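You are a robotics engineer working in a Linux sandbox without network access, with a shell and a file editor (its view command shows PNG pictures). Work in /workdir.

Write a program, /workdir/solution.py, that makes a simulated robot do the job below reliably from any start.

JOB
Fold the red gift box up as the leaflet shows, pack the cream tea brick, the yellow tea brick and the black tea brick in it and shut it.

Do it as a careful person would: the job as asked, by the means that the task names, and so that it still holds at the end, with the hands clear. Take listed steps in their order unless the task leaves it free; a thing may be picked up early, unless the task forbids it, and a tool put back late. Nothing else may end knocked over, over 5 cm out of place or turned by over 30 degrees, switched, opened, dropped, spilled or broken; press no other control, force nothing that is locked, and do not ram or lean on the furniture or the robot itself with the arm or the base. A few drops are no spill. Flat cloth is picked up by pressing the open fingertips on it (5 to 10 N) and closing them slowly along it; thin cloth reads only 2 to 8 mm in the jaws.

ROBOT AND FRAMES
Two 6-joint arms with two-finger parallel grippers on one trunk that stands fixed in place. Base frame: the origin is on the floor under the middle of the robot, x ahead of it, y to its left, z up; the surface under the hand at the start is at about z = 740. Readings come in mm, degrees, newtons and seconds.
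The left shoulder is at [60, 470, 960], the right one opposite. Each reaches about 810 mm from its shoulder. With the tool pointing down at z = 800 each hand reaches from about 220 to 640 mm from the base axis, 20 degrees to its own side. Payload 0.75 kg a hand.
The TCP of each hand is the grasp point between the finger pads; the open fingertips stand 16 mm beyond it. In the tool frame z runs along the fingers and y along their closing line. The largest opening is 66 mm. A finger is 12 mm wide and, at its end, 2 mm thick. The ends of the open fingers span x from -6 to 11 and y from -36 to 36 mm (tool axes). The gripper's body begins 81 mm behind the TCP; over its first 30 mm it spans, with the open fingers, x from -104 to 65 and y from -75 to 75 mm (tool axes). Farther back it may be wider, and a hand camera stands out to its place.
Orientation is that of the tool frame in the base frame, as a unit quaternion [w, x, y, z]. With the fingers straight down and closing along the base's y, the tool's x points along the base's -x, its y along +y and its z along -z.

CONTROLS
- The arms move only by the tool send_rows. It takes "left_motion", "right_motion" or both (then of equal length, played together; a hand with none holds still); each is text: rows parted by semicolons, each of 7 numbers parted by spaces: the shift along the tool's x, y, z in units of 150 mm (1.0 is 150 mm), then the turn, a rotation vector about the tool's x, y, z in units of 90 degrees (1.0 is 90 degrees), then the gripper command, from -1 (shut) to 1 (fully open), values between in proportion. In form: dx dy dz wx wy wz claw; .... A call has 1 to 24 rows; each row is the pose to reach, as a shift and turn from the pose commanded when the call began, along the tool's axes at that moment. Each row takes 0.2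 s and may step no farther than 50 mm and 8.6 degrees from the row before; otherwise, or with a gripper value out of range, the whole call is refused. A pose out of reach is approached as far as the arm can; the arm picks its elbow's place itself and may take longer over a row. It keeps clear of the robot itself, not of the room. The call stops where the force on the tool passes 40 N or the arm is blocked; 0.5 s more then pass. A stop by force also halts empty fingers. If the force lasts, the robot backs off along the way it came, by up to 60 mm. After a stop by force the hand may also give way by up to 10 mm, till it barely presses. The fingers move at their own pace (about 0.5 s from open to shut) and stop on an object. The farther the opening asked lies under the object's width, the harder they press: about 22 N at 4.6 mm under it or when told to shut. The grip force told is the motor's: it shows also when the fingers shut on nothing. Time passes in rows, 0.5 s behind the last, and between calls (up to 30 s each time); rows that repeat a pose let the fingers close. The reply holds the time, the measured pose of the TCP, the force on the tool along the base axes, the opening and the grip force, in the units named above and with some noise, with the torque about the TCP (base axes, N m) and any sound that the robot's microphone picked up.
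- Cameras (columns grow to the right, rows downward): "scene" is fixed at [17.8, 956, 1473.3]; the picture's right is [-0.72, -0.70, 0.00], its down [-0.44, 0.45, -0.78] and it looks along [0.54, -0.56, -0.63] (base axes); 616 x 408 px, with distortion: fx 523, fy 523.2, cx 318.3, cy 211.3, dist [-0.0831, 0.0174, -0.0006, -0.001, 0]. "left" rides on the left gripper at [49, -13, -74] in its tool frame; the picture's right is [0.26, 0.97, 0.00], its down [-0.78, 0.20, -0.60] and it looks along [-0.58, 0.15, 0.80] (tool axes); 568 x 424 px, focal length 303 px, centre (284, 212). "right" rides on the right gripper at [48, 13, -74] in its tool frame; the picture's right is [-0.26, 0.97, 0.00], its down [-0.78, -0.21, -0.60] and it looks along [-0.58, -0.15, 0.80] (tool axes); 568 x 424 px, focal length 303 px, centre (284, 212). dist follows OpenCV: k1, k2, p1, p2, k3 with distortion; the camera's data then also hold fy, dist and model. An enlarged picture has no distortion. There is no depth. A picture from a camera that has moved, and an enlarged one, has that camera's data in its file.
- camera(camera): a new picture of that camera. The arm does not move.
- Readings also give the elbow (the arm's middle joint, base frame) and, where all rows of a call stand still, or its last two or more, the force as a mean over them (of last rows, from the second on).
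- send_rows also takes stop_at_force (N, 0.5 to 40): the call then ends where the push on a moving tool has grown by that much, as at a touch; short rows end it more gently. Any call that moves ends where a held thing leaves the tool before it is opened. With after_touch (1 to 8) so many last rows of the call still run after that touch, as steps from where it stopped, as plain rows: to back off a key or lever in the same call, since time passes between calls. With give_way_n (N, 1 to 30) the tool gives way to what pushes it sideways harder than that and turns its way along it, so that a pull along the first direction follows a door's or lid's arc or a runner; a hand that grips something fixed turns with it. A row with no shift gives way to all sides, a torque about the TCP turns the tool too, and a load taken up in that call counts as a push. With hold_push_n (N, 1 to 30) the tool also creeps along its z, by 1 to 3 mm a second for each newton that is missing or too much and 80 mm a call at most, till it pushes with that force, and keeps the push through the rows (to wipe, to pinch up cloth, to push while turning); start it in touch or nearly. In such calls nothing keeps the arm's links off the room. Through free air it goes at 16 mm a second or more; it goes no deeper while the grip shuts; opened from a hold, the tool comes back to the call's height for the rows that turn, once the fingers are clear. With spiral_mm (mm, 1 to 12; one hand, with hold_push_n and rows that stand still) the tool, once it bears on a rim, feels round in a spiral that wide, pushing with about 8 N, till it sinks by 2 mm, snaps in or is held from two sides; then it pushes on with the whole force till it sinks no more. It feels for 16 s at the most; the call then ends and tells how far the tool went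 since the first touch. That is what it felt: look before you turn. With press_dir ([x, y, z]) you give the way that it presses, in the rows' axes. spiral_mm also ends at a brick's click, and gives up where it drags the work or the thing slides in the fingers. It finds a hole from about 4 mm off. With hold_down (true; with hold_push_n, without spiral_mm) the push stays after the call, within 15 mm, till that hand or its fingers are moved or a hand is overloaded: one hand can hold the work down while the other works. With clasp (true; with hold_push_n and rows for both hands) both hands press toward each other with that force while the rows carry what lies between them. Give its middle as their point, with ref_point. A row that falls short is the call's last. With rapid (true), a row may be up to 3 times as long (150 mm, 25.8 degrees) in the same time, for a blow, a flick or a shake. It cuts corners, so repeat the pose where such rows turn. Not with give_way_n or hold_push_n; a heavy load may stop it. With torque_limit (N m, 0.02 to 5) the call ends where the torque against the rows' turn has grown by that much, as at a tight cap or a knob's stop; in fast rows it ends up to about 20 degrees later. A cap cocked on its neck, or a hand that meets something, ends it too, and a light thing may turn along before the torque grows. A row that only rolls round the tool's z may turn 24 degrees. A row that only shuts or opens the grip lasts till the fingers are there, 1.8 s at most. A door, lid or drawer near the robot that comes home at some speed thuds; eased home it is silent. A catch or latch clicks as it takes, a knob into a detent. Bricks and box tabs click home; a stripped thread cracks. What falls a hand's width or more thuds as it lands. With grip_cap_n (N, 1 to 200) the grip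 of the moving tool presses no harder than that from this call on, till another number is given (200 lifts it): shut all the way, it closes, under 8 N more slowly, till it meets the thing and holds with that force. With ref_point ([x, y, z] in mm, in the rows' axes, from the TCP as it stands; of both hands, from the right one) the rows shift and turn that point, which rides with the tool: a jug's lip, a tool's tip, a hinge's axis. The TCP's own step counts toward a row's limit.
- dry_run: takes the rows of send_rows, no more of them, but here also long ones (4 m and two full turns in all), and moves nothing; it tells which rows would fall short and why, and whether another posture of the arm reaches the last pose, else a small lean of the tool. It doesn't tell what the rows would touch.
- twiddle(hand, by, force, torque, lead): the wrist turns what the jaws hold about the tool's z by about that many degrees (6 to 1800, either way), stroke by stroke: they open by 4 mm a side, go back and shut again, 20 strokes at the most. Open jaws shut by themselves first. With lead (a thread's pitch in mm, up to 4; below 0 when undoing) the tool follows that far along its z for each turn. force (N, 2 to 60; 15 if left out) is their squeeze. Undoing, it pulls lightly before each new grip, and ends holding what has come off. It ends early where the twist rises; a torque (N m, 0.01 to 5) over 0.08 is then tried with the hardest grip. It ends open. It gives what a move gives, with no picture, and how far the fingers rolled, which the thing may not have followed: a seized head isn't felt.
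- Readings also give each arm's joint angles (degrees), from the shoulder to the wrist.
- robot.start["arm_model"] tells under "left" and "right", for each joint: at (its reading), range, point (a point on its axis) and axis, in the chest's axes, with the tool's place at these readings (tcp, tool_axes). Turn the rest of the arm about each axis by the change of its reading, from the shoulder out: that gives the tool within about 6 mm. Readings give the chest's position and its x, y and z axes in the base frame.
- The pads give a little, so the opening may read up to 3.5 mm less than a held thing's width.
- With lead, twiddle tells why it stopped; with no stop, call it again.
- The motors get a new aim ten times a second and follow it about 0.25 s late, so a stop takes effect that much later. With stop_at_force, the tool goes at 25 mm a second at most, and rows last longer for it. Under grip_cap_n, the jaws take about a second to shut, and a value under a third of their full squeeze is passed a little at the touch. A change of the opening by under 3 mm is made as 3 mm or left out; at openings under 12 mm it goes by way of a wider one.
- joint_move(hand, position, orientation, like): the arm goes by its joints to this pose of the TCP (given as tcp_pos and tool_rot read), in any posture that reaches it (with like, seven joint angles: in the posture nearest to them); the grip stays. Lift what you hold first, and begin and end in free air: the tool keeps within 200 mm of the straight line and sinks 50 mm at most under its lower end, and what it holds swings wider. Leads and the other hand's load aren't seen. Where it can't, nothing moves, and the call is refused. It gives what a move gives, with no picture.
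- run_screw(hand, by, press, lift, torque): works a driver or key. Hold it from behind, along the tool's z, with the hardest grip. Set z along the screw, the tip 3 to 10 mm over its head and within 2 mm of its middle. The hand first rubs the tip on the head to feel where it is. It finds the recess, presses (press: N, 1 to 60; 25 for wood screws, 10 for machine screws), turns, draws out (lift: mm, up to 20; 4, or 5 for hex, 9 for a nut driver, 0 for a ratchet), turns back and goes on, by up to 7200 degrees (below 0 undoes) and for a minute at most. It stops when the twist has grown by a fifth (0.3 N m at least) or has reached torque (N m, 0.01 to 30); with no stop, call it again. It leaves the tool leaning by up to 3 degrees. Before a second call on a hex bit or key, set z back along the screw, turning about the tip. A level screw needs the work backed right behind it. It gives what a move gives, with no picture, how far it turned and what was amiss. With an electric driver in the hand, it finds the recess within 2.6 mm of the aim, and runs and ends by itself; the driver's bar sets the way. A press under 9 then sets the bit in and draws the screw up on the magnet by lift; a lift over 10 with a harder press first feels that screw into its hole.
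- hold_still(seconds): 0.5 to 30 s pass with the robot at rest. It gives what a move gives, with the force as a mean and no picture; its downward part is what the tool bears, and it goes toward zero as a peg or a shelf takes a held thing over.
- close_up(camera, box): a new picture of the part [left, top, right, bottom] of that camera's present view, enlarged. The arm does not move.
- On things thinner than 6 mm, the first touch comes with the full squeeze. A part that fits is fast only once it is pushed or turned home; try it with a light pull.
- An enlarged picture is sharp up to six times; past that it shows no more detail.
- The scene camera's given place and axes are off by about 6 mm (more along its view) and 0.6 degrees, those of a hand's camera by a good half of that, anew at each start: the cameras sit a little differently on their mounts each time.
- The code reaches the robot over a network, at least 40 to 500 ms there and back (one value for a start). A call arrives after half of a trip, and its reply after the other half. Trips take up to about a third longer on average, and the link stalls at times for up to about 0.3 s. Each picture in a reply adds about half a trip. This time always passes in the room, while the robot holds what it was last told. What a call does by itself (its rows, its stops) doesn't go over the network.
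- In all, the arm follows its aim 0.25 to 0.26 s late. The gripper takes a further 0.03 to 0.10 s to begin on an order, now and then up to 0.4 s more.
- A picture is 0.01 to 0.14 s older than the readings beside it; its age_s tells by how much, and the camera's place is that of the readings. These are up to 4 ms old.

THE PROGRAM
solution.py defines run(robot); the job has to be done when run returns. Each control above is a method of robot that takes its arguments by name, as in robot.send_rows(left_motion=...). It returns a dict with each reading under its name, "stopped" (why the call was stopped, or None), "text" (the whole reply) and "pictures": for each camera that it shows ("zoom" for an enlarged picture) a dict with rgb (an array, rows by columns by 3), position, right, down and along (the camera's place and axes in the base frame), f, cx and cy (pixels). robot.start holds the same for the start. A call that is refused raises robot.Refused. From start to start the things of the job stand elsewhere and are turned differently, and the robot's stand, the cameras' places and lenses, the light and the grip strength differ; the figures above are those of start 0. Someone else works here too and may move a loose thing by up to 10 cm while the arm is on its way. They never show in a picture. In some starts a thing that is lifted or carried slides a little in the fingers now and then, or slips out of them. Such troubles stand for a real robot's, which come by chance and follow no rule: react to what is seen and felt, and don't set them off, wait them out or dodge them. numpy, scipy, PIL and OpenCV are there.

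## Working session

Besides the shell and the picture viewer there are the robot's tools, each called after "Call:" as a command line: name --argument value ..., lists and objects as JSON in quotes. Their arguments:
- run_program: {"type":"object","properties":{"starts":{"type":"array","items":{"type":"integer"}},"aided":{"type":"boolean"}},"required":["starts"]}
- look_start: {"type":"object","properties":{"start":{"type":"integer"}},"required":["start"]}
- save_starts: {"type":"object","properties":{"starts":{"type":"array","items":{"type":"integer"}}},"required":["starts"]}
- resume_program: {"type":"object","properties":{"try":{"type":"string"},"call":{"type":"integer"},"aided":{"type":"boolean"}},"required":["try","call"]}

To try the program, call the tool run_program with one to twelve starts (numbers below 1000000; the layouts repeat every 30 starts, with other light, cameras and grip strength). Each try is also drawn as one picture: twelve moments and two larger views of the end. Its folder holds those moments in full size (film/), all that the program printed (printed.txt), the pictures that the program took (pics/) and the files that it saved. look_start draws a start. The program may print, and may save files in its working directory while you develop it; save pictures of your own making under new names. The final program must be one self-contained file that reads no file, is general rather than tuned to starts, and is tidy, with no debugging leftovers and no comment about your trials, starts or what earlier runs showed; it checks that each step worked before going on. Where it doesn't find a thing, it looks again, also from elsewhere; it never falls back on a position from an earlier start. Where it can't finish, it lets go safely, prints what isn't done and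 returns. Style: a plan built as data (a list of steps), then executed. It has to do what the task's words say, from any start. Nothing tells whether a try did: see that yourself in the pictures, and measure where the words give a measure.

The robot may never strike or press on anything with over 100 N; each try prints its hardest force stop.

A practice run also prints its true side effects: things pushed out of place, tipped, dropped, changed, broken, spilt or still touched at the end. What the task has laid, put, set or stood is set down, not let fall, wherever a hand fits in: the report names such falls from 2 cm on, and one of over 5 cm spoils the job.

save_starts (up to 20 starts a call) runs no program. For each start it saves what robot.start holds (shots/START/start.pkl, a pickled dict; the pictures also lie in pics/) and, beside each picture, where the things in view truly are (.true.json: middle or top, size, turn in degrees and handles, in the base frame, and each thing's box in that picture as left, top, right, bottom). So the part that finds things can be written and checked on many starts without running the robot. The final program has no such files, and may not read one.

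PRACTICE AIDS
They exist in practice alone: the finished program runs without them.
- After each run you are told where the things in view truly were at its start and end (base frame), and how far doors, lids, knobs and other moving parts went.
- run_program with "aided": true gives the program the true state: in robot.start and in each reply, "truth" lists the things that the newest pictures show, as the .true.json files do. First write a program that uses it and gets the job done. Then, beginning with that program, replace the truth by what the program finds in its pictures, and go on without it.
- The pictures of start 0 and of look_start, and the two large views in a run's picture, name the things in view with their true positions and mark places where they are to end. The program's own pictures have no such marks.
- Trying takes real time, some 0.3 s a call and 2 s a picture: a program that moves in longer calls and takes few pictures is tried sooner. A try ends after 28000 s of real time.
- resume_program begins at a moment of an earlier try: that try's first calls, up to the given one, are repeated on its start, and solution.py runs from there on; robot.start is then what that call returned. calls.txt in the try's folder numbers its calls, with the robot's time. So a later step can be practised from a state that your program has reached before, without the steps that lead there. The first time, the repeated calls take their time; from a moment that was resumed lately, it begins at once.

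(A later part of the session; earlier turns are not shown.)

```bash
    part(rig, side)


def flatten_ear(rig, side, holder):
    """Squeezes a back ear flat against its side, so that it springs back to square and clears the back wall."""
    name, angles, s = side + " back ear", rig.belief.angles, SIGN[side]

    def way(angle, gap=0.0):
        poses = panel_poses({**angles, name: angle})
        outside = -8 * np.cos(np.radians(angle) / 2) - gap
        ear, wall = apply(poses[name], (s * 127.5, 86.2, outside)), apply(poses[side + " side"], (s * 127.5, 30.2, outside))
        return Way(tip_at(axes(-s * poses[side + " side"][:3, 0], wall - ear), (ear + wall) / 2), np.linalg.norm(wall - ear))

    ways = handy(rig, side, [way(angles[name], 5)] + [way(angle) for angle in np.linspace(angles[name], 170, 8)])
    hold(rig, OTHER[side], holder)
    approach(rig, side, moved(ways[0], 35 * UP))
    rig.belief.set_fold(name, 92, 6)
    rig.work(side, ways + [ways[-1]._replace(opening=0)] * 3, speed=18)
    rig.work(side, [way._replace(opening=way.opening + 3) for way in ways[::-1]] + [moved(ways[0], 45 * UP)], speed=24)
    part(rig, side)


def start_crease(rig, crease, top, holder):
    """Tips the tray toward a flat panel that is held down, so that the panel afterwards gapes off the table."""
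    panel, wall = PANELS[crease], edge_grip(rig.belief.angles, "left side", 35)
    grip = about(apply(wall, TIP), panel.axis, 12) @ wall
    ways = handy(rig, "left", [Way(about(panel.pivot, panel.axis, -angle) @ grip, 0, -3 * UP) for angle in np.linspace(0, top, 7)])
    pinch_edge(rig, "left", ways[0].pose)
    hold(rig, "right", holder)
    rig.belief.set_fold(crease, springs_back_to(top) - 1, 3)
    rig.work("left", ways[1:] + ways[-1:] * 2 + [Way(way.pose) for way in ways[::-2]])
    withdraw(rig, "right", 50)
    release(rig, "left", 22)
    part(rig, "left")


def kink(rig, holder):
    """Bends the inner wall up from the held front wall, so that it leans inward when that is raised."""
    def way(angle):
        point, normal = on_panel("inner", {"top": 0.6 * angle, "inner": 0.4 * angle}, (22, -147.3, 0))
        return straddle(270, 38, point, np.interp(angle, [30, 80], [40, 16]), (6 + angle / 25) * normal * (angle > 0))

    ways = handy(rig, "right", [way(angle) for angle in range(0, 126, 5)])
    approach(rig, "right", moved(ways[0], 20 * UP - 22 * V))
    rig.work("right", [moved(ways[0], -22 * V)])
    rig.work("right", [moved(ways[0], -V)], speed=6)
    hold(rig, "left", holder)
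    rig.belief.set_fold("top", 55, 8)
    rig.belief.set_fold("inner", 0, 3)
    back = [Way(way.pose, way.opening) for way in ways[:8:-2]]
    rig.work("right", ways + back + [moved(back[-1], 20 * UP - 25 * V)])
    part(rig, "right")


def clamp(outer, inner, push=NO_PUSH):
    """Fingers round the front wall, with their tips at these places (v, z)."""
    run = np.subtract(inner, outer)
    return straddle(270, bearing(run), np.r_[0, outer], np.linalg.norm(run), push)


def roll_way(hang, radius):
    """One fingertip backs the front wall; the other is on the inner wall, which hangs so many degrees below level."""
    c, s = np.cos(np.radians(hang)), np.sin(np.radians(hang))
    v = np.interp(hang, [0, 50], [-65.5, -63])
    inner = (v + np.interp(hang, [-40, 0], [4, 7]) + radius * c + 1.5 * s, np.interp(hang, [-40, 0], [51, 46.5]) - radius * s + 1.5 * c)
    push = (0, np.interp(hang, [-40, 0, 20], [6, 3, 0]), -np.interp(hang, [-40, 0, 15, 50, 80], [0, 5, 10, 8, 4]))
    return clamp((v, min(np.interp(hang, [-45, 0, 20, 45, 90], [33, 32, 29, 23, 15.5]), inner[1])), inner, push)


def roll_over(rig, holder):
    """Raises the front wall, rolls the inner wall over the ears and squeezes it in till its tabs click."""
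    belief, hand = rig.belief, "right"
    raising = [straddle(270, 40, point, 64, normal * (4 + angle / 60) * (angle > 0)) for angle in range(0, 85, 6)
               for point, normal in [on_panel("front", {"front": angle}, (0, -100.5, 0))]]
    over = [straddle(270, lean, (0, -65.5, 33), opening, 6 * V) for lean, opening in ((46, 64), (52, 64), (59, 64), (59, 56), (59, 50), (59, 50))]
    rolling = [roll_way(hang, 31) for hang in range(-42, 25, 6)]
    sinking = [roll_way(25 + 7 * k, 34 + k) for k in range(6)] + [clamp((-63, 9), (-38, 7), -4 * UP), clamp((-63, 8), (-38, 5), -4 * UP)]
    ways = iter(handy(rig, hand, raising + over + rolling + sinking))
    raising, over, rolling, sinking = ([next(ways) for _ in stage] for stage in (raising, over, rolling, sinking))
    first = int(np.clip((belief.angles["front"] - 15) / 6, 0, 10))
    edge = min(corner[1] for ring in outlines(belief.angles)[1:4] for corner in ring)
    outside = moved(raising[first], min(edge - 8 + 100.5, -16) * V)
    hold(rig, "left", holder)
    approach(rig, hand, moved(outside, 20 * UP))
    rig.work(hand, [outside])
    rig.work(hand, raising[first:first + 1], speed=6)
    rig.work(hand, raising[first + 1:])
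    extra = follow(rig, hand, over + rolling, tries=3)
    withdraw(rig, "left", 70)
    follow(rig, hand, sinking, chunk=2, extra=extra)
    for fold, angle in (("front", 90), ("top", 82), ("inner", 97), ("left side", 89), ("right side", 89),
                        ("left front ear", 89), ("right front ear", 89)):
        belief.set_fold(fold, angle, 3)
    seat_tabs(rig, sinking[-1])


def seat_tabs(rig, low):
    hand, clicks = "right", rig.clicks
    rig.work(hand, [low._replace(opening=0)] * 3, cap=NO_CAP)
    check_grip(rig, hand, (5, 13))
    upright = Way(tip_at(axes(-UP, low.pose[:3, 1]), apply(rig.arms[hand].tool, TIP) * 0))
    tip = apply(inv(rig.belief.box), rig.arms[hand].tip)
    for z in (tip[2], 24, 32, 32):
        way = moved(upright, (0, tip[1], z))
        rig.work(hand, [way, way._replace(opening=0), way._replace(opening=0)])
        follow(rig, hand, [Way(shift(-3 * UP) @ way.pose, 0, -22 * UP)] * 2, tries=1)
        rig.work(hand, [way._replace(opening=22)] * 2)
        if rig.clicks >= clicks + 2:
            break
    withdraw(rig, hand, 50)
    part(rig, hand)


def hook_way(back, lid, lean, radius):
    point, normal = on_panel("lid", {"back": back, "lid": lid}, (20, 106.5 + radius, 0))
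    return straddle(90, lean, point, 64, 3 * normal)


def raise_back(rig, holder):
    """Lifts the lid by its far end till the back wall stands; both creases then keep a part of their bend."""
    back, lid = max(rig.belief.angles["back"], 0), rig.belief.angles["lid"]
    ways = [hook_way(angle, lid + min((angle - back) / 2, 12), np.interp(angle, [0, 40], [42, 50]), np.interp(angle, [back, 60], [103, 92]))
            for angle in np.linspace(back, 90, 14)]
    ways = handy(rig, "left", ways + [hook_way(90, angle, 50, np.interp(angle, [20, 50], [92, 84])) for angle in np.linspace(25, 52, 5)])
    hold(rig, "right", holder)
    low = moved(ways[0], -min(apply(ways[0].pose, TIP)[2] - 23, 5) * UP)
    approach(rig, "left", Way(shift(40 * V + 25 * UP) @ low.pose, 64))
    rig.work("left", [Way(shift(40 * V) @ low.pose)])
    rig.work("left", [Way(low.pose)], speed=7)
    rig.belief.set_fold("back", 40, 8)
    rig.belief.set_fold("lid", 22, 8)
    rig.work("left", ways + [Way(way.pose) for way in ways[:3:-1]])
    withdraw(rig, "left", 75)
    part(rig, "left")


def vee_way(back, lid, push):
    """The upper fingertip is on the lid; once the back wall stands, the lower one is behind it."""
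    radius = np.interp(back + lid, [60, 110, 135, 156], [85, 66, 55, 50])
    point, normal = on_panel("lid", {"back": back, "lid": lid}, (20, 106.5 + radius, -1.5))
    lean = 50 if back + lid < 125 else np.degrees(np.arccos(np.clip((64.5 - point[1]) / 60, 0.64, 0.93)))
    return Way(tip_at(leaning(90, lean), point, -60), 60, push * normal)


def pusher_way(lid, flap, push, off=0.0):
    """Closed fingertips on the outside of the lid's flap."""
    radius = np.interp(lid, [70, 76], [28, 22])
    point, normal = on_panel("flap", {"back": 90, "lid": lid, "flap": flap}, (-15, 219.5 + radius, -1.5 - off))
    return straddle(270, 48, point, 0, push * normal)


TUCK = [(57, 60), (58, 75), (60, 92), (61, 109), (62, 109), (65, 109), (68, 109), (71, 109), (73.5, 108), (76, 106)]


def shut(rig, holder):
    """The left hand brings the lid down while the right one bends the flap in behind the front wall.

    The flap is bent no farther than it must be: its spring against the front wall is what keeps the lid shut.
    """
    belief, left, right = rig.belief, rig.arms["left"], rig.arms["right"]
    back, lid, flap = (belief.angles[fold] for fold in ("back", "lid", "flap"))
    rising = [vee_way(angle, lid + 10 * (angle - back) / (90 - back), 3) for angle in np.linspace(back, 90, 9)]
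    rising += [vee_way(90, angle, 4) for angle in np.linspace(min(lid + 14, 45), 45, 3)]
    leaning_over = [vee_way(90, angle, 6) for angle in (50, 55, 60)]
    lowering = [vee_way(90, max(angle, 60), 0) for angle, _ in TUCK]
    closing = [vee_way(90, angle, 3) for angle in (80, 84, 88, 90, 91)]
    ways = iter(handy(rig, "left", rising + leaning_over + lowering + closing))
    rising, leaning_over, lowering, closing = ([next(ways) for _ in stage] for stage in (rising, leaning_over, lowering, closing))
    pushing = handy(rig, "right", [pusher_way(53, flap, 0, 20)] + [pusher_way(a, b, 9 * np.clip((b - flap) / 45, 0, 1)) for a, b in TUCK])
    hold(rig, "right", holder)
    approach(rig, "left", Way(shift(44 * V - 4 * UP) @ rising[0].pose, 60))
    rig.work("left", rising)
    right.pressing = 0.0
    rig.go("right", [moved(Way(right.goal), belief.box[:3, :3] @ (0, -45, 12))])
    rig.work("left", leaning_over)
    rig.work("right", [moved(pushing[0], (0, -30, -5)), pushing[0]])
    box, slide, extra = belief.box, 0.0, {hand: np.zeros(3) for hand in HANDS}
    for vee, pusher in zip(lowering, pushing[1:]):
        force = np.linalg.norm(pusher.push)
        ways = {"left": placed(box, [vee._replace(push=np.array([0, -0.85 * force, -3]))])[0],
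                "right": placed(box @ shift(slide * V), [pusher])[0]}
        rig.play({hand: rig.arms[hand].track([way._replace(push=limited(way.push + extra[hand], 20))], 12) for hand, way in ways.items()})
        behind = max(apply(inv(box) @ left.tool, TIP + side * left.width / 2 * V)[1] for side in (1, -1))
        slide = behind - 63 if force > 5 else 0.0
        ways["right"] = placed(box @ shift(slide * V), [pusher])[0]
        for hand, way in ways.items():
            extra[hand] += 0.55 * rig.arms[hand].stiffness() @ (apply(way.pose, TIP) - rig.arms[hand].tip)
    withdraw(rig, "right", 70)
    for fold, angle in (("back", 88), ("lid", 92), ("flap", 86)):
        belief.set_fold(fold, angle, 3)
    follow(rig, "left", closing, chunk=1, within=2)
    rig.work("left", [Way(shift(rise_by * (UP + V / 2)) @ closing[-1].pose) for rise_by in (8, 50)])
    part(rig, "left")


# ---------------------------------------------------------------- the bricks

BRICK_WIDTHS = (38, 48)
WAITING = [flat(x, -255, 90) for x in (340, 430, 520)]


def brick_grip(lean):
    """In the brick's frame; the hand's camera is on its +y side."""
    return tip_at(leaning(90, lean, -90), 8 * UP)


def is_aside(brick):
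    return apply(brick, block((-22, 22), (-38, 38), (0,)))[:, 1].max() < -215


def carrying_plan(rig, colour, places, leans):
    """The easiest way to take a brick to one of these places: the grip and the tool's poses there and here."""
    arm, options = rig.arms["right"], []
    for lean in leans:
        grip = brick_grip(lean)
        for here in (rig.bricks[colour] @ flat(0, 0, turn) @ grip for turn in (0, 180)):
            for there in (place @ grip for place in places):
                poses = [shift(up * UP) @ blend(here, there, s) for s, up in ((0, 0), (0, 45), (0.5, 45), (1, 45), (1, 0))]
                roll = abs(arm.chain.inverse(here)[0][5] - arm.chain.inverse(there)[0][5])
                if roll < 170 and all(arm.room(T) > 3 and has_space(T) for T in poses):
                    corners = np.vstack([apply(T, HAND_CORNERS) for T in poses])
                    overhang = corners[corners[:, 1] < -180, 0].max(initial=0) - 600
                    options.append((abs(lean) + roll / 20 + max(overhang, 0), grip, here, there))
    return min(options, key=lambda option: option[0])[1:] if options else None


def pick(rig, colour, grip, here):
    """Looks at a brick from above, takes it and returns the tool's pose there."""
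    planned = here @ inv(grip)
    travel(rig, "right", Way(shift(45 * UP) @ here, FULL_OPENING))
    del rig.bricks[colour]
    seen = spot(rig, planned, 130).get(colour)
    if seen is None:
        raise Trouble(f"the {colour} brick is not where it was")
    rig.bricks[colour] = seen
    seen = max((seen, seen @ flat(0, 0, 180)), key=lambda T: T[:3, 0] @ planned[:3, 0])
    if np.linalg.norm(seen[:3, 3] - planned[:3, 3]) > 20 or abs(wrap(yaw_of(seen) - yaw_of(planned))) > 15:
        raise Trouble(f"the {colour} brick has been moved")
    here = seen @ grip
    rig.go("right", [Way(shift(18 * UP) @ here, 60)])
    rig.settle("right", 2)
    rig.go("right", [Way(here)])
    rig.go("right", [Way(here, 0)] * 2, cap=15)
    check_grip(rig, "right", BRICK_WIDTHS)
    return here


def set_down(rig, colour, there, plane):
    """Lowers the brick, lets go and looks where it lies."""
    rig.go("right", [Way(shift(4 * UP) @ there), Way(there, None, -2 * UP)], speed=14)
    rig.go("right", [Way(there, 51)] * 2, cap=NO_CAP)
    rig.go("right", [Way(shift(20 * UP) @ there), Way(shift(55 * UP) @ there, FULL_OPENING)], speed=16)
    rig.bricks.pop(colour, None)
    seen = spot(rig, plane, 90).get(colour)
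    rise(rig, "right")
    if seen is None:
        raise Trouble(f"the {colour} brick is not where it was put")
    rig.bricks[colour] = seen


def lay_aside(rig, colour):
    """Puts a brick to the right, out of the blank's way."""
    for other in COLOURS:
        find_brick(rig, other)
    if is_aside(rig.bricks[colour]):
        return
    others = [T[:2, 3] for name, T in rig.bricks.items() if name != colour]
    free = [T for T in WAITING if all(np.linalg.norm(T[:2, 3] - other) > 84 for other in others)]
    free = free or [max(WAITING, key=lambda T: min(np.linalg.norm(T[:2, 3] - other) for other in others))]
    places = [shift(rig.belief.table * UP) @ T @ flat(0, 0, turn) for T in free for turn in (0, 180)]
    plan = carrying_plan(rig, colour, places, (0, 15, -15, 28, -28, 38))
    if plan is None:
        draw_near(rig, rig.bricks.pop(colour) @ shift(BRICK[2] * UP), rig.arms["right"].chain.shoulder)
        return lay_aside(rig, colour)
    grip, here, there = plan
    here = pick(rig, colour, grip, here)
    rig.go("right", [Way(shift(30 * UP) @ T) for T in (here, there)], speed=22)
    check_grip(rig, "right", BRICK_WIDTHS)
    set_down(rig, colour, there, there @ inv(grip))


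def pack(rig, colour, u):
    """Sets a brick on the box's floor, crosswise at this place."""
    belief, place = rig.belief, flat(u, 3, 0, CARD)
    find_brick(rig, colour)
    plan = carrying_plan(rig, colour, [belief.box @ place], (0,))
    if plan is None:
        raise Trouble(f"the {colour} brick is out of reach")
    grip, here, there = plan
    stow(rig, "left")
    here = pick(rig, colour, grip, here)
    rig.go("right", [Way(shift(57 * UP) @ here), Way(shift(54 * UP) @ there)], speed=20)
    check_grip(rig, "right", BRICK_WIDTHS)
    rig.bricks[colour] = rig.arms["right"].tool @ inv(grip)
    look(rig, "right")
    set_down(rig, colour, belief.box @ place @ grip, belief.box @ place)


def is_packed(rig, colour):
    if colour not in rig.bricks:
        return False
    corners = apply(inv(rig.belief.box) @ rig.bricks[colour], block((-22, 22), (-38, 38), (0,)))
    return bool(np.all(np.abs(corners[:, :2]) < (90, 54)))
E
cat > src/k_plan.py <<'E'


# ---------------------------------------------------------------- the plan

COLOURS = ("cream", "yellow", "black")

# Where the box lies for each part of the work, so that both hands reach it leaning to their own sides.
SIDES, FRONT, WINGS, LID = flat(375, 0, -90), flat(405, 20, 0), flat(350, 0, -90), flat(400, -70, 0)

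SIDE_HOLD = Hold((0, 0, 1), 180, 25, 90, 22)
EAR_HOLD = Hold((-50, -10, 1), 150, 15, 135, 20)
FRONT_HOLD = Hold((20, -76, 1), 270, 25, 180, 20)
KINK_HOLD = Hold((-25, -89, 1), 90, 42, 0, 24)
FLOOR_HOLD = Hold((0, 15, 1), 75, 35, 135, 24)
LID_HOLD = Hold((45, 130, 1), 30, 15, 45, 22)
WING_HOLD = Hold((-25, 172, 1), 180, 25, 0, 24)
FLAP_HOLD = Hold((-20, 150, 1), 270, 35, 0, 24)
WALL_HOLD = Hold((-18, -53, 47.5), 270, 40, 180, 13)

# A step: its name, where the box must lie, what to do, and the range of angles for each fold that shows it done.
Step = namedtuple("Step", "what place act folds done", defaults=({}, None))


def make_plan():
    plan = [Step("find the blank", None, get_bearings)]
    plan += [Step(f"lay the {colour} brick aside", None, partial(lay_aside, colour=colour)) for colour in COLOURS]
    plan += [Step("calibrate the arms at the work place", SIDES, calibrate)]
    for side in HANDS:
        name = side + " side"
        plan += [Step(f"start the {name}", SIDES, partial(start_side, side=side), {name: (6, 110)})]
    for side in HANDS:
        name = side + " side"
        act = partial(sweep, hand=side, name=name, top=146, radius=35, along=0 * V, holder=mirrored(SIDE_HOLD, side))
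        plan += [Step(f"fold the {name} up", SIDES, act, {name: (70, 100)})]
    for side in HANDS:
        holder = mirrored(EAR_HOLD, side)
        plan += [Step(f"turn the {side} {end} ear in", SIDES, partial(turn_ear, side=side, end=end, holder=holder),
                      {f"{side} {end} ear": (66, 105)}) for end in ("front", "back")]
        plan += [Step(f"square the {side} back ear", SIDES, partial(flatten_ear, side=side, holder=holder), {side + " back ear": (85, 105)})]
    plan += [Step("start the front wall", FRONT, partial(start_crease, crease="front", top=32, holder=FRONT_HOLD), {"front": (3.5, 110)}),
             Step("bend the inner wall", FRONT, partial(kink, holder=KINK_HOLD), {"top": (42, 110)}),
             Step("lock the front wall", FRONT, partial(roll_over, holder=FLOOR_HOLD), {"front": (80, 100)}, lambda rig: rig.clicks >= 2),
             Step("start the lid", WINGS, partial(start_crease, crease="lid", top=30, holder=LID_HOLD), {"lid": (4, 60)})]
    for side in HANDS:
        name = side + " wing"
        act = partial(sweep, hand=side, name=name, top=178, radius=27, along=12 * V, holder=mirrored(WING_HOLD, side))
        plan += [Step(f"fold the {name} up", WINGS, act, {name: (86, 105)})]
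    plan += [Step("fold the flap up", LID, partial(sweep, hand="left", name="flap", top=100, radius=27, along=0 * U, holder=FLAP_HOLD),
                  {"flap": (35, 100)}),
             Step("raise the back wall", LID, partial(raise_back, holder=WALL_HOLD), {"back": (25, 100), "lid": (10, 100)})]
    plan += [Step(f"pack the {colour} brick", LID, partial(pack, colour=colour, u=u), {}, partial(is_packed, colour=colour))
             for colour, u in zip(COLOURS, (-52, 0, 52))]
    plan += [Step("shut the lid", LID, partial(shut, holder=WALL_HOLD), {"back": (82, 98), "lid": (84, 100)})]
    return plan


PLAN = make_plan()
TRIES = 4


def let_go(rig):
    """Opens the fingers a little and takes both hands back and up, out of the work."""
    for hand, arm in rig.arms.items():
        try:
            if not arm.pressing:
                rig.go(hand, [Way(arm.goal, arm.width + 12)] * 2, cap=NO_CAP)
            if arm.tip[2] < raised(rig, hand, arm.goal)[2, 3] - 25:
                withdraw(rig, hand, 60)
            rise(rig, hand)
        except Trouble as trouble:
            print(f"the {hand} hand could not back off: {trouble}")


def is_done(rig, step):
    angles = rig.belief.angles
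    return all(low <= angles[fold] <= high for fold, (low, high) in step.folds.items()) and (step.done is None or step.done(rig))


def attempt(rig, step, again):
    if again and step.place is not None:
        survey(rig, step.folds)
        if step.folds and is_done(rig, step):
            return True
    if step.place is not None:
        bring(rig, step.place)
    step.act(rig)
    if step.folds:
        survey(rig, step.folds)
    return is_done(rig, step)


def carry_out(rig, step):
    for count in range(TRIES):
        try:
            if attempt(rig, step, count > 0):
                return True
            print(f"{step.what}: the check shows it not done")
        except Trouble as trouble:
            print(f"{step.what}: {trouble}")
            let_go(rig)
    return False


def run(robot):
    rig = Rig(robot)
    for number, step in enumerate(PLAN):
        if not carry_out(rig, step):
            print("Not done:", "; ".join(left.what for left in PLAN[number:]))
            return
    print("The box is folded, packed and shut.")
E
./t.sh -c "from dev import *; print(len(PLAN))"
```

```text
27
```

```bash
cd /workdir && ls && wc -l src/*.py && cat build.sh t.sh dev.py && cat src/a_geom.py src/b_box.py
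```

```text
an1.py
an2.py
an3.py
an4.py
an5.py
an6.py
an_g.py
build.sh
dev.py
dv.py
old
pics
runs
shots
sn.py
solution.py
src
start0
t.sh
tmp
  106 src/a_geom.py
   85 src/b_box.py
   64 src/c_view.py
  169 src/d_fit.py
   93 src/e_arm.py
  197 src/f_belief.py
  205 src/g_rig.py
  174 src/h_look.py
  245 src/i_moves.py
  374 src/j_folds.py
  110 src/k_plan.py
   77 src/n_dbg.py
 1899 total
#!/bin/bash
cd /workdir; cat src/[a-n]_*.py src/$1.py > solution.py; python3 -c "import ast;ast.parse(open('solution.py').read())"
#!/bin/bash
cd /workdir; PYTHONPATH=/workdir:$PYTHONPATH python3 "$@"
# offline helpers
import json,pickle,glob,os,sys
from PIL import Image
for f in sorted(glob.glob('/workdir/src/[a-m]_*.py')): exec(open(f).read())
def loadpic(path):
    j=json.load(open(path+'.json')); j['rgb']=np.asarray(Image.open(path+'.png').convert('RGB')); return j
def lastrun(): return sorted(glob.glob('/workdir/runs/*'))[-1]
def mosaic(ims,cols,out='/workdir/tmp/a.png',scale=1):
    h=max(i.shape[0] for i in ims); w=max(i.shape[1] for i in ims)
    W=np.zeros((h*((len(ims)+cols-1)//cols),w*cols,3),'uint8')
    for k,i in enumerate(ims):
        if i.ndim==2: i=np.dstack([i]*3)
        W[h*(k//cols):h*(k//cols)+i.shape[0],w*(k%cols):w*(k%cols)+i.shape[1]]=i
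    if scale!=1: W=cv2.resize(W,None,fx=scale,fy=scale,interpolation=cv2.INTER_AREA if scale<1 else cv2.INTER_CUBIC)
    Image.fromarray(W).save(out)
np.set_printoptions(precision=2,suppress=True,linewidth=170)
"""Folds the red gift box, packs the three tea bricks and shuts the lid.

The arms are soft and read some degrees off, so both are first calibrated on the flat blank, and a hand looks at
the box again just before it touches it. PLAN, at the end of the file, lists the steps; each is checked in pictures.
"""
import re
from collections import namedtuple
from functools import partial

import cv2
import numpy as np
from scipy import linalg
from scipy.spatial.transform import Rotation

U, V, UP = np.eye(3)


class Trouble(Exception):
    """Something that keeps a step from going on."""


# ---------------------------------------------------------------- rigid poses

def unit(v):
    v = np.asarray(v, float)
    return v / np.linalg.norm(v)


def rot(axis, degrees):
    return cv2.Rodrigues(unit(axis) * np.radians(degrees))[0]


def spin(axis, degrees):
    """A turn about the x (0), y (1) or z (2) axis."""
    c, s = np.cos(np.radians(degrees)), np.sin(np.radians(degrees))
    i, j = (axis + 1) % 3, (axis + 2) % 3
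    R = np.eye(3)
    R[i, i], R[i, j], R[j, i], R[j, j] = c, -s, s, c
    return R


def pose(R=None, p=(0, 0, 0)):
    T = np.eye(4)
    if R is not None:
        T[:3, :3] = R
    T[:3, 3] = p
    return T


def shift(by):
    return pose(None, by)


def inv(T):
    return pose(T[:3, :3].T, -T[:3, :3].T @ T[:3, 3])


def apply(T, points):
    return np.asarray(points, float) @ T[:3, :3].T + T[:3, 3]


def about(point, axis, degrees):
    """The motion that turns about the line through point along axis."""
    R, point = rot(axis, degrees), np.asarray(point, float)
    return pose(R, point - R @ point)


def twist(x):
    """A small motion from a shift (mm) and a rotation vector (degrees)."""
    return pose(cv2.Rodrigues(np.radians(x[3:6]))[0], x[:3])


def untwist(T):
    return np.r_[T[:3, 3], np.degrees(Rotation.from_matrix(T[:3, :3]).as_rotvec())]


def blend(A, B, s):
    turn = Rotation.from_matrix(A[:3, :3].T @ B[:3, :3]).as_rotvec()
    return pose(A[:3, :3] @ Rotation.from_rotvec(s * turn).as_matrix(), (1 - s) * A[:3, 3] + s * B[:3, 3])


def axes(z, y):
    """Tool axes with the fingers along z that close, as nearly as may be, along y."""
    z = unit(z)
    x = unit(np.cross(y, z))
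    return np.column_stack([x, np.cross(z, x), z])


def flat(x, y, yaw, z=0.0):
    return pose(rot(UP, yaw), (x, y, z))


def heading(degrees):
    return rot(UP, degrees) @ U


def bearing(v):
    return float(np.degrees(np.arctan2(v[1], v[0])))


def yaw_of(T):
    return bearing(T[:3, 0])


def wrap(degrees):
    return (degrees + 180.0) % 360.0 - 180.0


# ---------------------------------------------------------------- the box
# Box frame: origin on the table under the floor's middle, U to the right side, V to the lid.

CARD = 3.0
MID = CARD / 2


class Panel:
    """A flat piece of the blank; it turns upward about its crease, which is its outline's last edge."""

    def __init__(self, parent, outline, creases=()):
        self.parent = parent
        self.outline = np.array(outline, float)
        a, b = self.outline[-1], self.outline[0]
        self.pivot = np.r_[(a + b) / 2, MID]
        along = unit(np.r_[b - a, 0])
        out = np.cross(UP, along)
        self.out = out * np.sign(out[:2] @ (self.outline.mean(0) - a))
        self.axis = np.cross(self.out, UP)
        self.length = float(((self.outline - a) @ self.out[:2]).max())
        self.creases = set(creases) | {len(outline) - 1}

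    def edges(self):
        """Each edge's start, its run, its outward normal and whether it is a crease."""
        ring = np.c_[self.outline, np.zeros(len(self.outline))]
        runs = np.roll(ring, -1, 0) - ring
        sense = np.sign(np.cross(ring, runs)[:, 2].sum())
        return [(a, run, sense * unit(np.cross(run, UP)), k in self.creases) for k, (a, run) in enumerate(zip(ring, runs))]


def both_halves(half):
    return half + [(-x, y) for x, y in reversed(half)]


def make_panels():
    panels = {
        "floor": Panel(None, both_halves([(101.5, -61.5), (101.5, 61.5)]), (0, 1, 2)),
        "front": Panel("floor", both_halves([(102.2, -61.5), (102.2, -106.5)]), (1,)),
        "top": Panel("front", both_halves([(98.6, -106.5), (98.5, -113.3)]), (1,)),
        "inner": Panel("top", both_halves([(98.5, -113.3), (95.7, -156.8), (73, -156.8), (71.3, -159.8),
                                           (40.2, -159.8), (38.5, -156.8)])),
        "back": Panel("floor", both_halves([(101, 61.5), (101, 106.5)]), (1,)),
        "lid": Panel("back", both_halves([(97.3, 106.5), (97.3, 219.5)]), (0, 1, 2)),
        "flap": Panel("lid", both_halves([(91.6, 219.5), (80.5, 255.7)])),
    }
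    for name, s in (("right", 1), ("left", -1)):
        def mirrored(points):
            return [(s * x, y) for x, y in points]
        panels[name + " side"] = Panel(
            "floor", mirrored([(101.5, -58.2), (146, -58.2), (146, 58.2), (101.5, 58.2)]), (0, 2))
        panels[name + " front ear"] = Panel(
            name + " side", mirrored([(104.6, -58.2), (104.6, -117.1), (134.4, -117.1), (144.2, -97.2), (144.2, -58.2)]))
        panels[name + " back ear"] = Panel(
            name + " side", mirrored([(104.6, 58.2), (104.6, 110), (134.4, 110), (144.2, 90.2), (144.2, 58.2)]))
        panels[name + " wing"] = Panel(
            "lid", mirrored([(97.3, 112.6), (102.7, 112.8), (112.4, 119), (121.8, 131), (133.6, 152.3),
                             (133.6, 197.5), (97.3, 212.8)]))
    return panels


PANELS = make_panels()
FOLDS = [name for name in PANELS if name != "floor"]
MIDDLE = np.array([0.0, 48.0, 0.0])             # of the whole blank


def panel_poses(angles):
    """For each panel, the motion from its place in the flat blank to its place at these fold angles."""
    poses = {}
    for name, panel in PANELS.items():
        poses[name] = np.eye(4) if panel.parent is None else \
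            poses[panel.parent] @ about(panel.pivot, panel.axis, angles.get(name, 0.0))
    return poses


def outlines(angles):
    """The corners of each panel at these fold angles."""
    poses = panel_poses(angles)
    return [apply(poses[name], np.c_[panel.outline, np.full(len(panel.outline), MID)]) for name, panel in PANELS.items()]


def springs_back_to(angle):
    """Where a crease comes to rest after it was bent this far."""
    return max(0.575 * (angle - 14), 0.0)
```

```bash
cd /workdir && cat src/c_view.py src/d_fit.py
```

```text
# ---------------------------------------------------------------- pictures

RED = 0.3                                       # the least redness of the box's faces


class View:
    """One picture with its lens; `read` is the camera's pose as the robot gives it."""

    def __init__(self, name, picture):
        self.name = name
        self.rgb = np.asarray(picture["rgb"])[..., :3]
        given = np.column_stack([picture["right"], picture["down"], picture["along"]])
        left, _, right = np.linalg.svd(given)
        self.read = pose(left @ right, picture["position"])
        self.f = np.array([picture["f"], picture.get("fy", picture["f"])], float)
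        self.centre = np.array([picture["cx"], picture["cy"]], float) - 0.5
        self.dist = picture.get("dist")
        self.height, self.width = self.rgb.shape[:2]
        self.hidden = np.zeros((self.height, self.width), bool)
        self.smooth = cv2.GaussianBlur(self.rgb.astype(np.float32), (0, 0), 0.8)
        self.redness = (self.smooth[..., 0] - self.smooth[..., 1:].max(2)) / (self.smooth[..., 0] + 8)

    def project(self, points):
        """Pixels of points that are given in the camera's frame."""
        xy = points[..., :2] / np.maximum(points[..., 2:], 1.0)
        if self.dist is not None:
            k1, k2, p1, p2, k3 = self.dist
            x, y = xy[..., 0], xy[..., 1]
            r2 = np.minimum(x * x + y * y, 1.5)
            gain = 1 + r2 * (k1 + r2 * (k2 + r2 * k3))
            xy = np.stack([x * gain + 2 * p1 * x * y + p2 * (r2 + 2 * x * x),
                           y * gain + p1 * (r2 + 2 * y * y) + 2 * p2 * x * y], -1)
        return xy * self.f + self.centre

    def shows(self, pixels, margin=2):
        x, y = pixels[..., 0], pixels[..., 1]
        inside = (x >= margin) & (x < self.width - 1 - margin) & (y >= margin) & (y < self.height - 1 - margin)
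        return inside & ~self.hidden[np.clip(y, 0, self.height - 1).astype(int), np.clip(x, 0, self.width - 1).astype(int)]

    @staticmethod
    def sample(image, pixels):
        return cv2.remap(image, np.float32(pixels), None, cv2.INTER_LINEAR, borderMode=cv2.BORDER_REPLICATE)

    def chart(self, camera, plane, radius, cell):
        """The pixels of a square grid round the origin of a plane, and which of them are in sight."""
        steps = np.arange(-radius, radius + cell / 2, cell)
        grid = np.stack(np.meshgrid(steps, steps, [0.0]), -1)[:, :, 0]
        seen = apply(inv(camera) @ plane, grid)
        pixels = self.project(seen)
        return pixels, self.shows(pixels) & (seen[..., 2] > 30)

    def hide(self, camera, hulls, margin=5):
        """Marks what these convex bodies cover."""
        mask = np.zeros(self.hidden.shape, np.uint8)
        for hull in hulls:
            seen = apply(inv(camera), hull)
            near, far = seen[seen[:, 2] < 8], seen[seen[:, 2] >= 8]
            cuts = [a + (b - a) * (8 - a[2]) / (b[2] - a[2]) for a in near for b in far]
            if len(far):
                pixels = np.clip(self.project(np.vstack([far] + cuts)), -20000, 20000)
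                cv2.fillConvexPoly(mask, cv2.convexHull(np.int32(pixels)), 1)
        self.hidden |= cv2.dilate(mask, np.ones((2 * margin + 1,) * 2, np.uint8)) > 0


# ---------------------------------------------------------------- the box in pictures

def make_rim(spacing=4.0):
    """Points along the edges of both faces of each panel: place, direction, panel, and whether on a crease."""
    rows = []
    for index, panel in enumerate(PANELS.values()):
        for start, run, _, crease in panel.edges():
            count = int(np.linalg.norm(run) / spacing)
            rows += [(start + run * (k + 0.5) / count + z * UP, unit(run), index, crease) for k in range(count) for z in (0, CARD)]
    return [np.array(column) for column in zip(*rows)]


def make_solids(most=9):
    """The planes that bound each panel, and which of them look red; cut edges do not."""
    solids, red = [], []
    for panel in PANELS.values():
        walls = [(np.r_[normal, -normal @ start], crease) for start, _, normal, crease in panel.edges()
                 if ((panel.outline - start[:2]) @ normal[:2]).max() < 0.01]
        walls += [((0, 0, -1, 0), True)] + [((0, 0, 1, -CARD), True)] * (most - len(walls) - 1)
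        solids.append([plane for plane, _ in walls])
        red.append([is_red for _, is_red in walls])
    return np.array(solids, float), np.array(red)


RIM, RIM_ALONG, RIM_OWNER, RIM_CREASE = make_rim()
SOLIDS, SOLID_RED = make_solids()


def place_points(poses, points, owners):
    stack = np.array(list(poses.values()))[owners]
    return np.einsum("nij,nj->ni", stack[:, :3, :3], points) + stack[:, :3, 3]


def cast(poses, eye, rays):
    """For rays from the eye: after how many of their lengths they meet the box, which panel, and whether it is red."""
    depth, owner, red = np.full(len(rays), np.inf), np.full(len(rays), -1), np.zeros(len(rays), bool)
    for index, (planes, T) in enumerate(zip(SOLIDS, poses.values())):
        planes = planes @ inv(T)
        rate = planes[:, :3] @ rays.T + 1e-12
        reach = -(planes @ np.r_[eye, 1])[:, None] / rate
        entries = np.where(rate < 0, reach, -np.inf)
        enter = entries.max(0)
        hit = (enter > 0) & (enter < np.minimum(np.where(rate > 0, reach, np.inf).min(0), depth))
        depth[hit], owner[hit], red[hit] = enter[hit], index, SOLID_RED[index][entries[:, hit].argmax(0)]
    return depth, owner, red


def red_borders(view, camera, angles):
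    """The rim points at which a camera (in the box frame) should see red end: index, pixel, way out of the red."""
    poses, eye, back = panel_poses(angles), camera[:3, 3], inv(camera)
    placed = place_points(poses, RIM, RIM_OWNER)
    seen = apply(back, placed)
    index = np.flatnonzero((seen[:, 2] > 30) & view.shows(view.project(seen)))
    placed, seen, owner = placed[index], seen[index], RIM_OWNER[index]
    turns, sight = np.array(list(poses.values()))[owner, :3, :3], placed - eye
    along = np.einsum("nij,nj->ni", turns, RIM_ALONG[index])
    across = np.cross(along, sight)
    across *= 0.8 * seen[:, 2:] / view.f[0] / (np.linalg.norm(across, axis=1, keepdims=True) + 1e-9)
    depth, hit, red = (a.reshape(2, -1) for a in cast(poses, eye, np.vstack([sight + across, sight - across])))
    far_face = np.sum(turns[:, :, 2] * sight, 1) * (RIM[index, 2] - MID) > 0
    keep = (red[0] != red[1]) & (hit == owner).any(0) & (depth.min(0) > 0.97)
    keep &= ~(far_face & ~RIM_CREASE[index] & (red & (hit == owner)).any(0))
    pixels = view.project(seen)
    normal = (view.project(apply(back, placed + along)) - pixels)[:, ::-1] * [1, -1]
    outward = view.project(apply(back, placed + across * np.where(red[1], 1, -1)[:, None])) - pixels
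    normal *= np.sign(np.sum(normal * outward, 1, keepdims=True)) / (np.linalg.norm(normal, axis=1, keepdims=True) + 1e-9)
    return index[keep], pixels[keep], normal[keep]


def match_rim(view, camera, angles, reach):
    """Finds the red's end within reach (pixels) of where it should be; also gives the panels of all points sought."""
    index, pixels, normal = red_borders(view, camera, angles)
    if len(index) == 0:
        return (index, normal, pixels), index
    steps = np.arange(-reach - 1.5, reach + 1.51, 0.5)
    line = pixels[:, None] + steps[:, None] * normal[:, None]
    redness, colour = view.sample(view.redness, line), view.sample(view.smooth, line)
    fall = (redness[:, :-6] - redness[:, 6:]) * (redness[:, :-6] > RED) * view.shows(line[:, 3:-3])
    slope = np.linalg.norm(colour[:, 2:-4] - colour[:, 4:-2], axis=2)
    steps, rows = steps[3:-3], np.arange(len(index))
    peak = (slope >= np.roll(slope, 1, 1)) & (slope > np.roll(slope, -1, 1)) & (fall > 0.1)
    peak[:, [0, -1]] = False
    best = np.argmax(peak * fall * np.exp(-0.5 * (steps / reach) ** 2), 1)
    low, mid, high = (slope[rows, best + k] for k in (-1, 0, 1))
    offset = steps[best] + 0.25 * (low - high) / np.minimum(low - 2 * mid + high, -1e-6)
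    found = peak[rows, best]
    return (index[found], normal[found], (pixels + offset[:, None] * normal)[found]), RIM_OWNER[index]


def search_box(view, camera, angles, near, radius, cell=5):
    """The two poses round a point of the table at which the box's outline covers the red of a picture best."""
    pixels, shown = view.chart(camera, shift(near), radius + 300, cell)
    votes = np.float32(np.where(view.sample(view.redness, pixels) > RED, 1, -1) * shown)
    eye, rings, found = camera[:3, 3] - near, outlines(angles), []
    for yaw in range(0, 360, 5):
        shape = np.zeros((600 // cell + 1,) * 2, np.uint8)
        for ring in rings:
            ring = apply(flat(0, 0, yaw), ring)
            shadow = eye + (ring - eye) * eye[2] / np.maximum(eye[2] - ring[:, 2:], 30)
            cv2.fillPoly(shape, [np.int32((shadow[:, :2] + 300) / cell * 16)], 1, shift=4)
        _, score, _, corner = cv2.minMaxLoc(cv2.matchTemplate(votes, np.float32(shape), cv2.TM_CCORR))
        found.append((score, *(near[:2] + np.multiply(corner, cell) - radius), yaw))
    first = max(found)
    second = max(other for other in found if abs(wrap(other[3] - first[3])) > 40)
    return [flat(*best[1:], near[2]) for best in (first, second)]


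# ---------------------------------------------------------------- the bricks in pictures

BRICK = np.array([44.0, 76.0, 18.0])
PRINT_FIT = 0.42
PRINT_STROKES = [(2.5, -10, -21, 10, -21), (2.5, -4.3, -23.5, -4.3, -18.5), (2.5, 4.3, -23.5, 4.3, -18.5),
                 (2.5, 0, -18.5, -10, -12), (2.5, 0, -18.5, 10, -12), (2.3, -7, -10.3, 7, -10.3), (2.5, 0, -14, 0, -3),
                 (2.3, -4.5, -7.3, -8.5, -3.8), (2.3, 4.5, -7.3, 8.5, -3.8)]


def make_print(fine=8, radius=44):
    """The ink on a brick's top (a frame, the sign for tea and two lines of words), `fine` pixels to the mm."""
    ink = np.zeros((2 * radius * fine + 1,) * 2, np.float32)

    def pixel(x, y):
        return round((x + radius) * fine), round((y + radius) * fine)

    cv2.rectangle(ink, pixel(-18.5, -34.5), pixel(18.5, 34.5), 1.0, fine)
    for width, *ends in PRINT_STROKES:
        cv2.line(ink, pixel(*ends[:2]), pixel(*ends[2:]), 1.0, round(width * fine))
    cv2.rectangle(ink, pixel(-12, 7.5), pixel(12, 14), 0.42, -1)
    cv2.rectangle(ink, pixel(-8.3, 18), pixel(8.3, 24.5), 0.38, -1)
    face = cv2.rectangle(np.zeros_like(ink), pixel(-21, -37), pixel(21, 37), 1.0, -1)
    ink = cv2.GaussianBlur(ink, (0, 0), fine)
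    return (ink - ink[face > 0].mean()) * face


PRINT = make_print()


def print_match(ink, yaw):
    """How well the print, turned by yaw, fits at each place of a map of ink (1 pixel to the mm)."""
    turn = spin(2, -yaw)[:2, :2] * 8
    pattern = cv2.warpAffine(PRINT, np.c_[turn, 8 * 44 - turn @ [44, 44]], (89, 89), flags=cv2.INTER_LINEAR | cv2.WARP_INVERSE_MAP)
    return cv2.matchTemplate(ink, pattern / np.linalg.norm(pattern), cv2.TM_CCORR)


def spot_bricks(view, camera, plane, radius):
    """The bricks that lie on a plane within a radius of its origin: for each colour, (fit, pose)."""
    pixels, shown = view.chart(camera, plane @ shift(BRICK[2] * UP), radius + 44, 1.0)
    colour = view.sample(view.smooth, pixels)
    light = cv2.GaussianBlur(np.log(colour[..., 1] + 12), (0, 0), 0.6)
    disc, found = cv2.getStructuringElement(cv2.MORPH_ELLIPSE, (9, 9)), {}
    for kind, names in ((cv2.MORPH_BLACKHAT, ("cream", "yellow")), (cv2.MORPH_TOPHAT, ("black", "black"))):
        ink = np.sqrt(cv2.morphologyEx(light, kind, disc) + 0.02)
        ink = np.float32((ink - cv2.blur(ink, (41, 41))) * shown)
        energy = 56 * np.sqrt(cv2.blur(ink * ink, (57, 57))[44:-44, 44:-44] + 0.002)
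        fits, yaws = np.full(energy.shape, -1.0), np.zeros(energy.shape)
        for yaw in range(0, 360, 5):
            fit = print_match(ink, yaw) / energy
            fits, yaws = np.maximum(fit, fits), np.where(fit > fits, yaw, yaws)
        for _ in range(4):
            _, fit, _, (x, y) = cv2.minMaxLoc(fits)
            cv2.circle(fits, (x, y), 35, -1.0, -1)
            patch = ink[y:y + 89, x:x + 89]
            yaw = max(yaws[y, x] + np.arange(-3, 4), key=lambda turn: print_match(patch, turn)[0, 0])
            red, _, blue = np.percentile(colour[y + 28:y + 61, x + 28:x + 61], 80, (0, 1))
            name = names[int(blue < 0.5 * red)]
            if fit > found.get(name, (PRINT_FIT,))[0]:
                found[name] = fit, plane @ flat(x - radius, y - radius, yaw)
    return found
```

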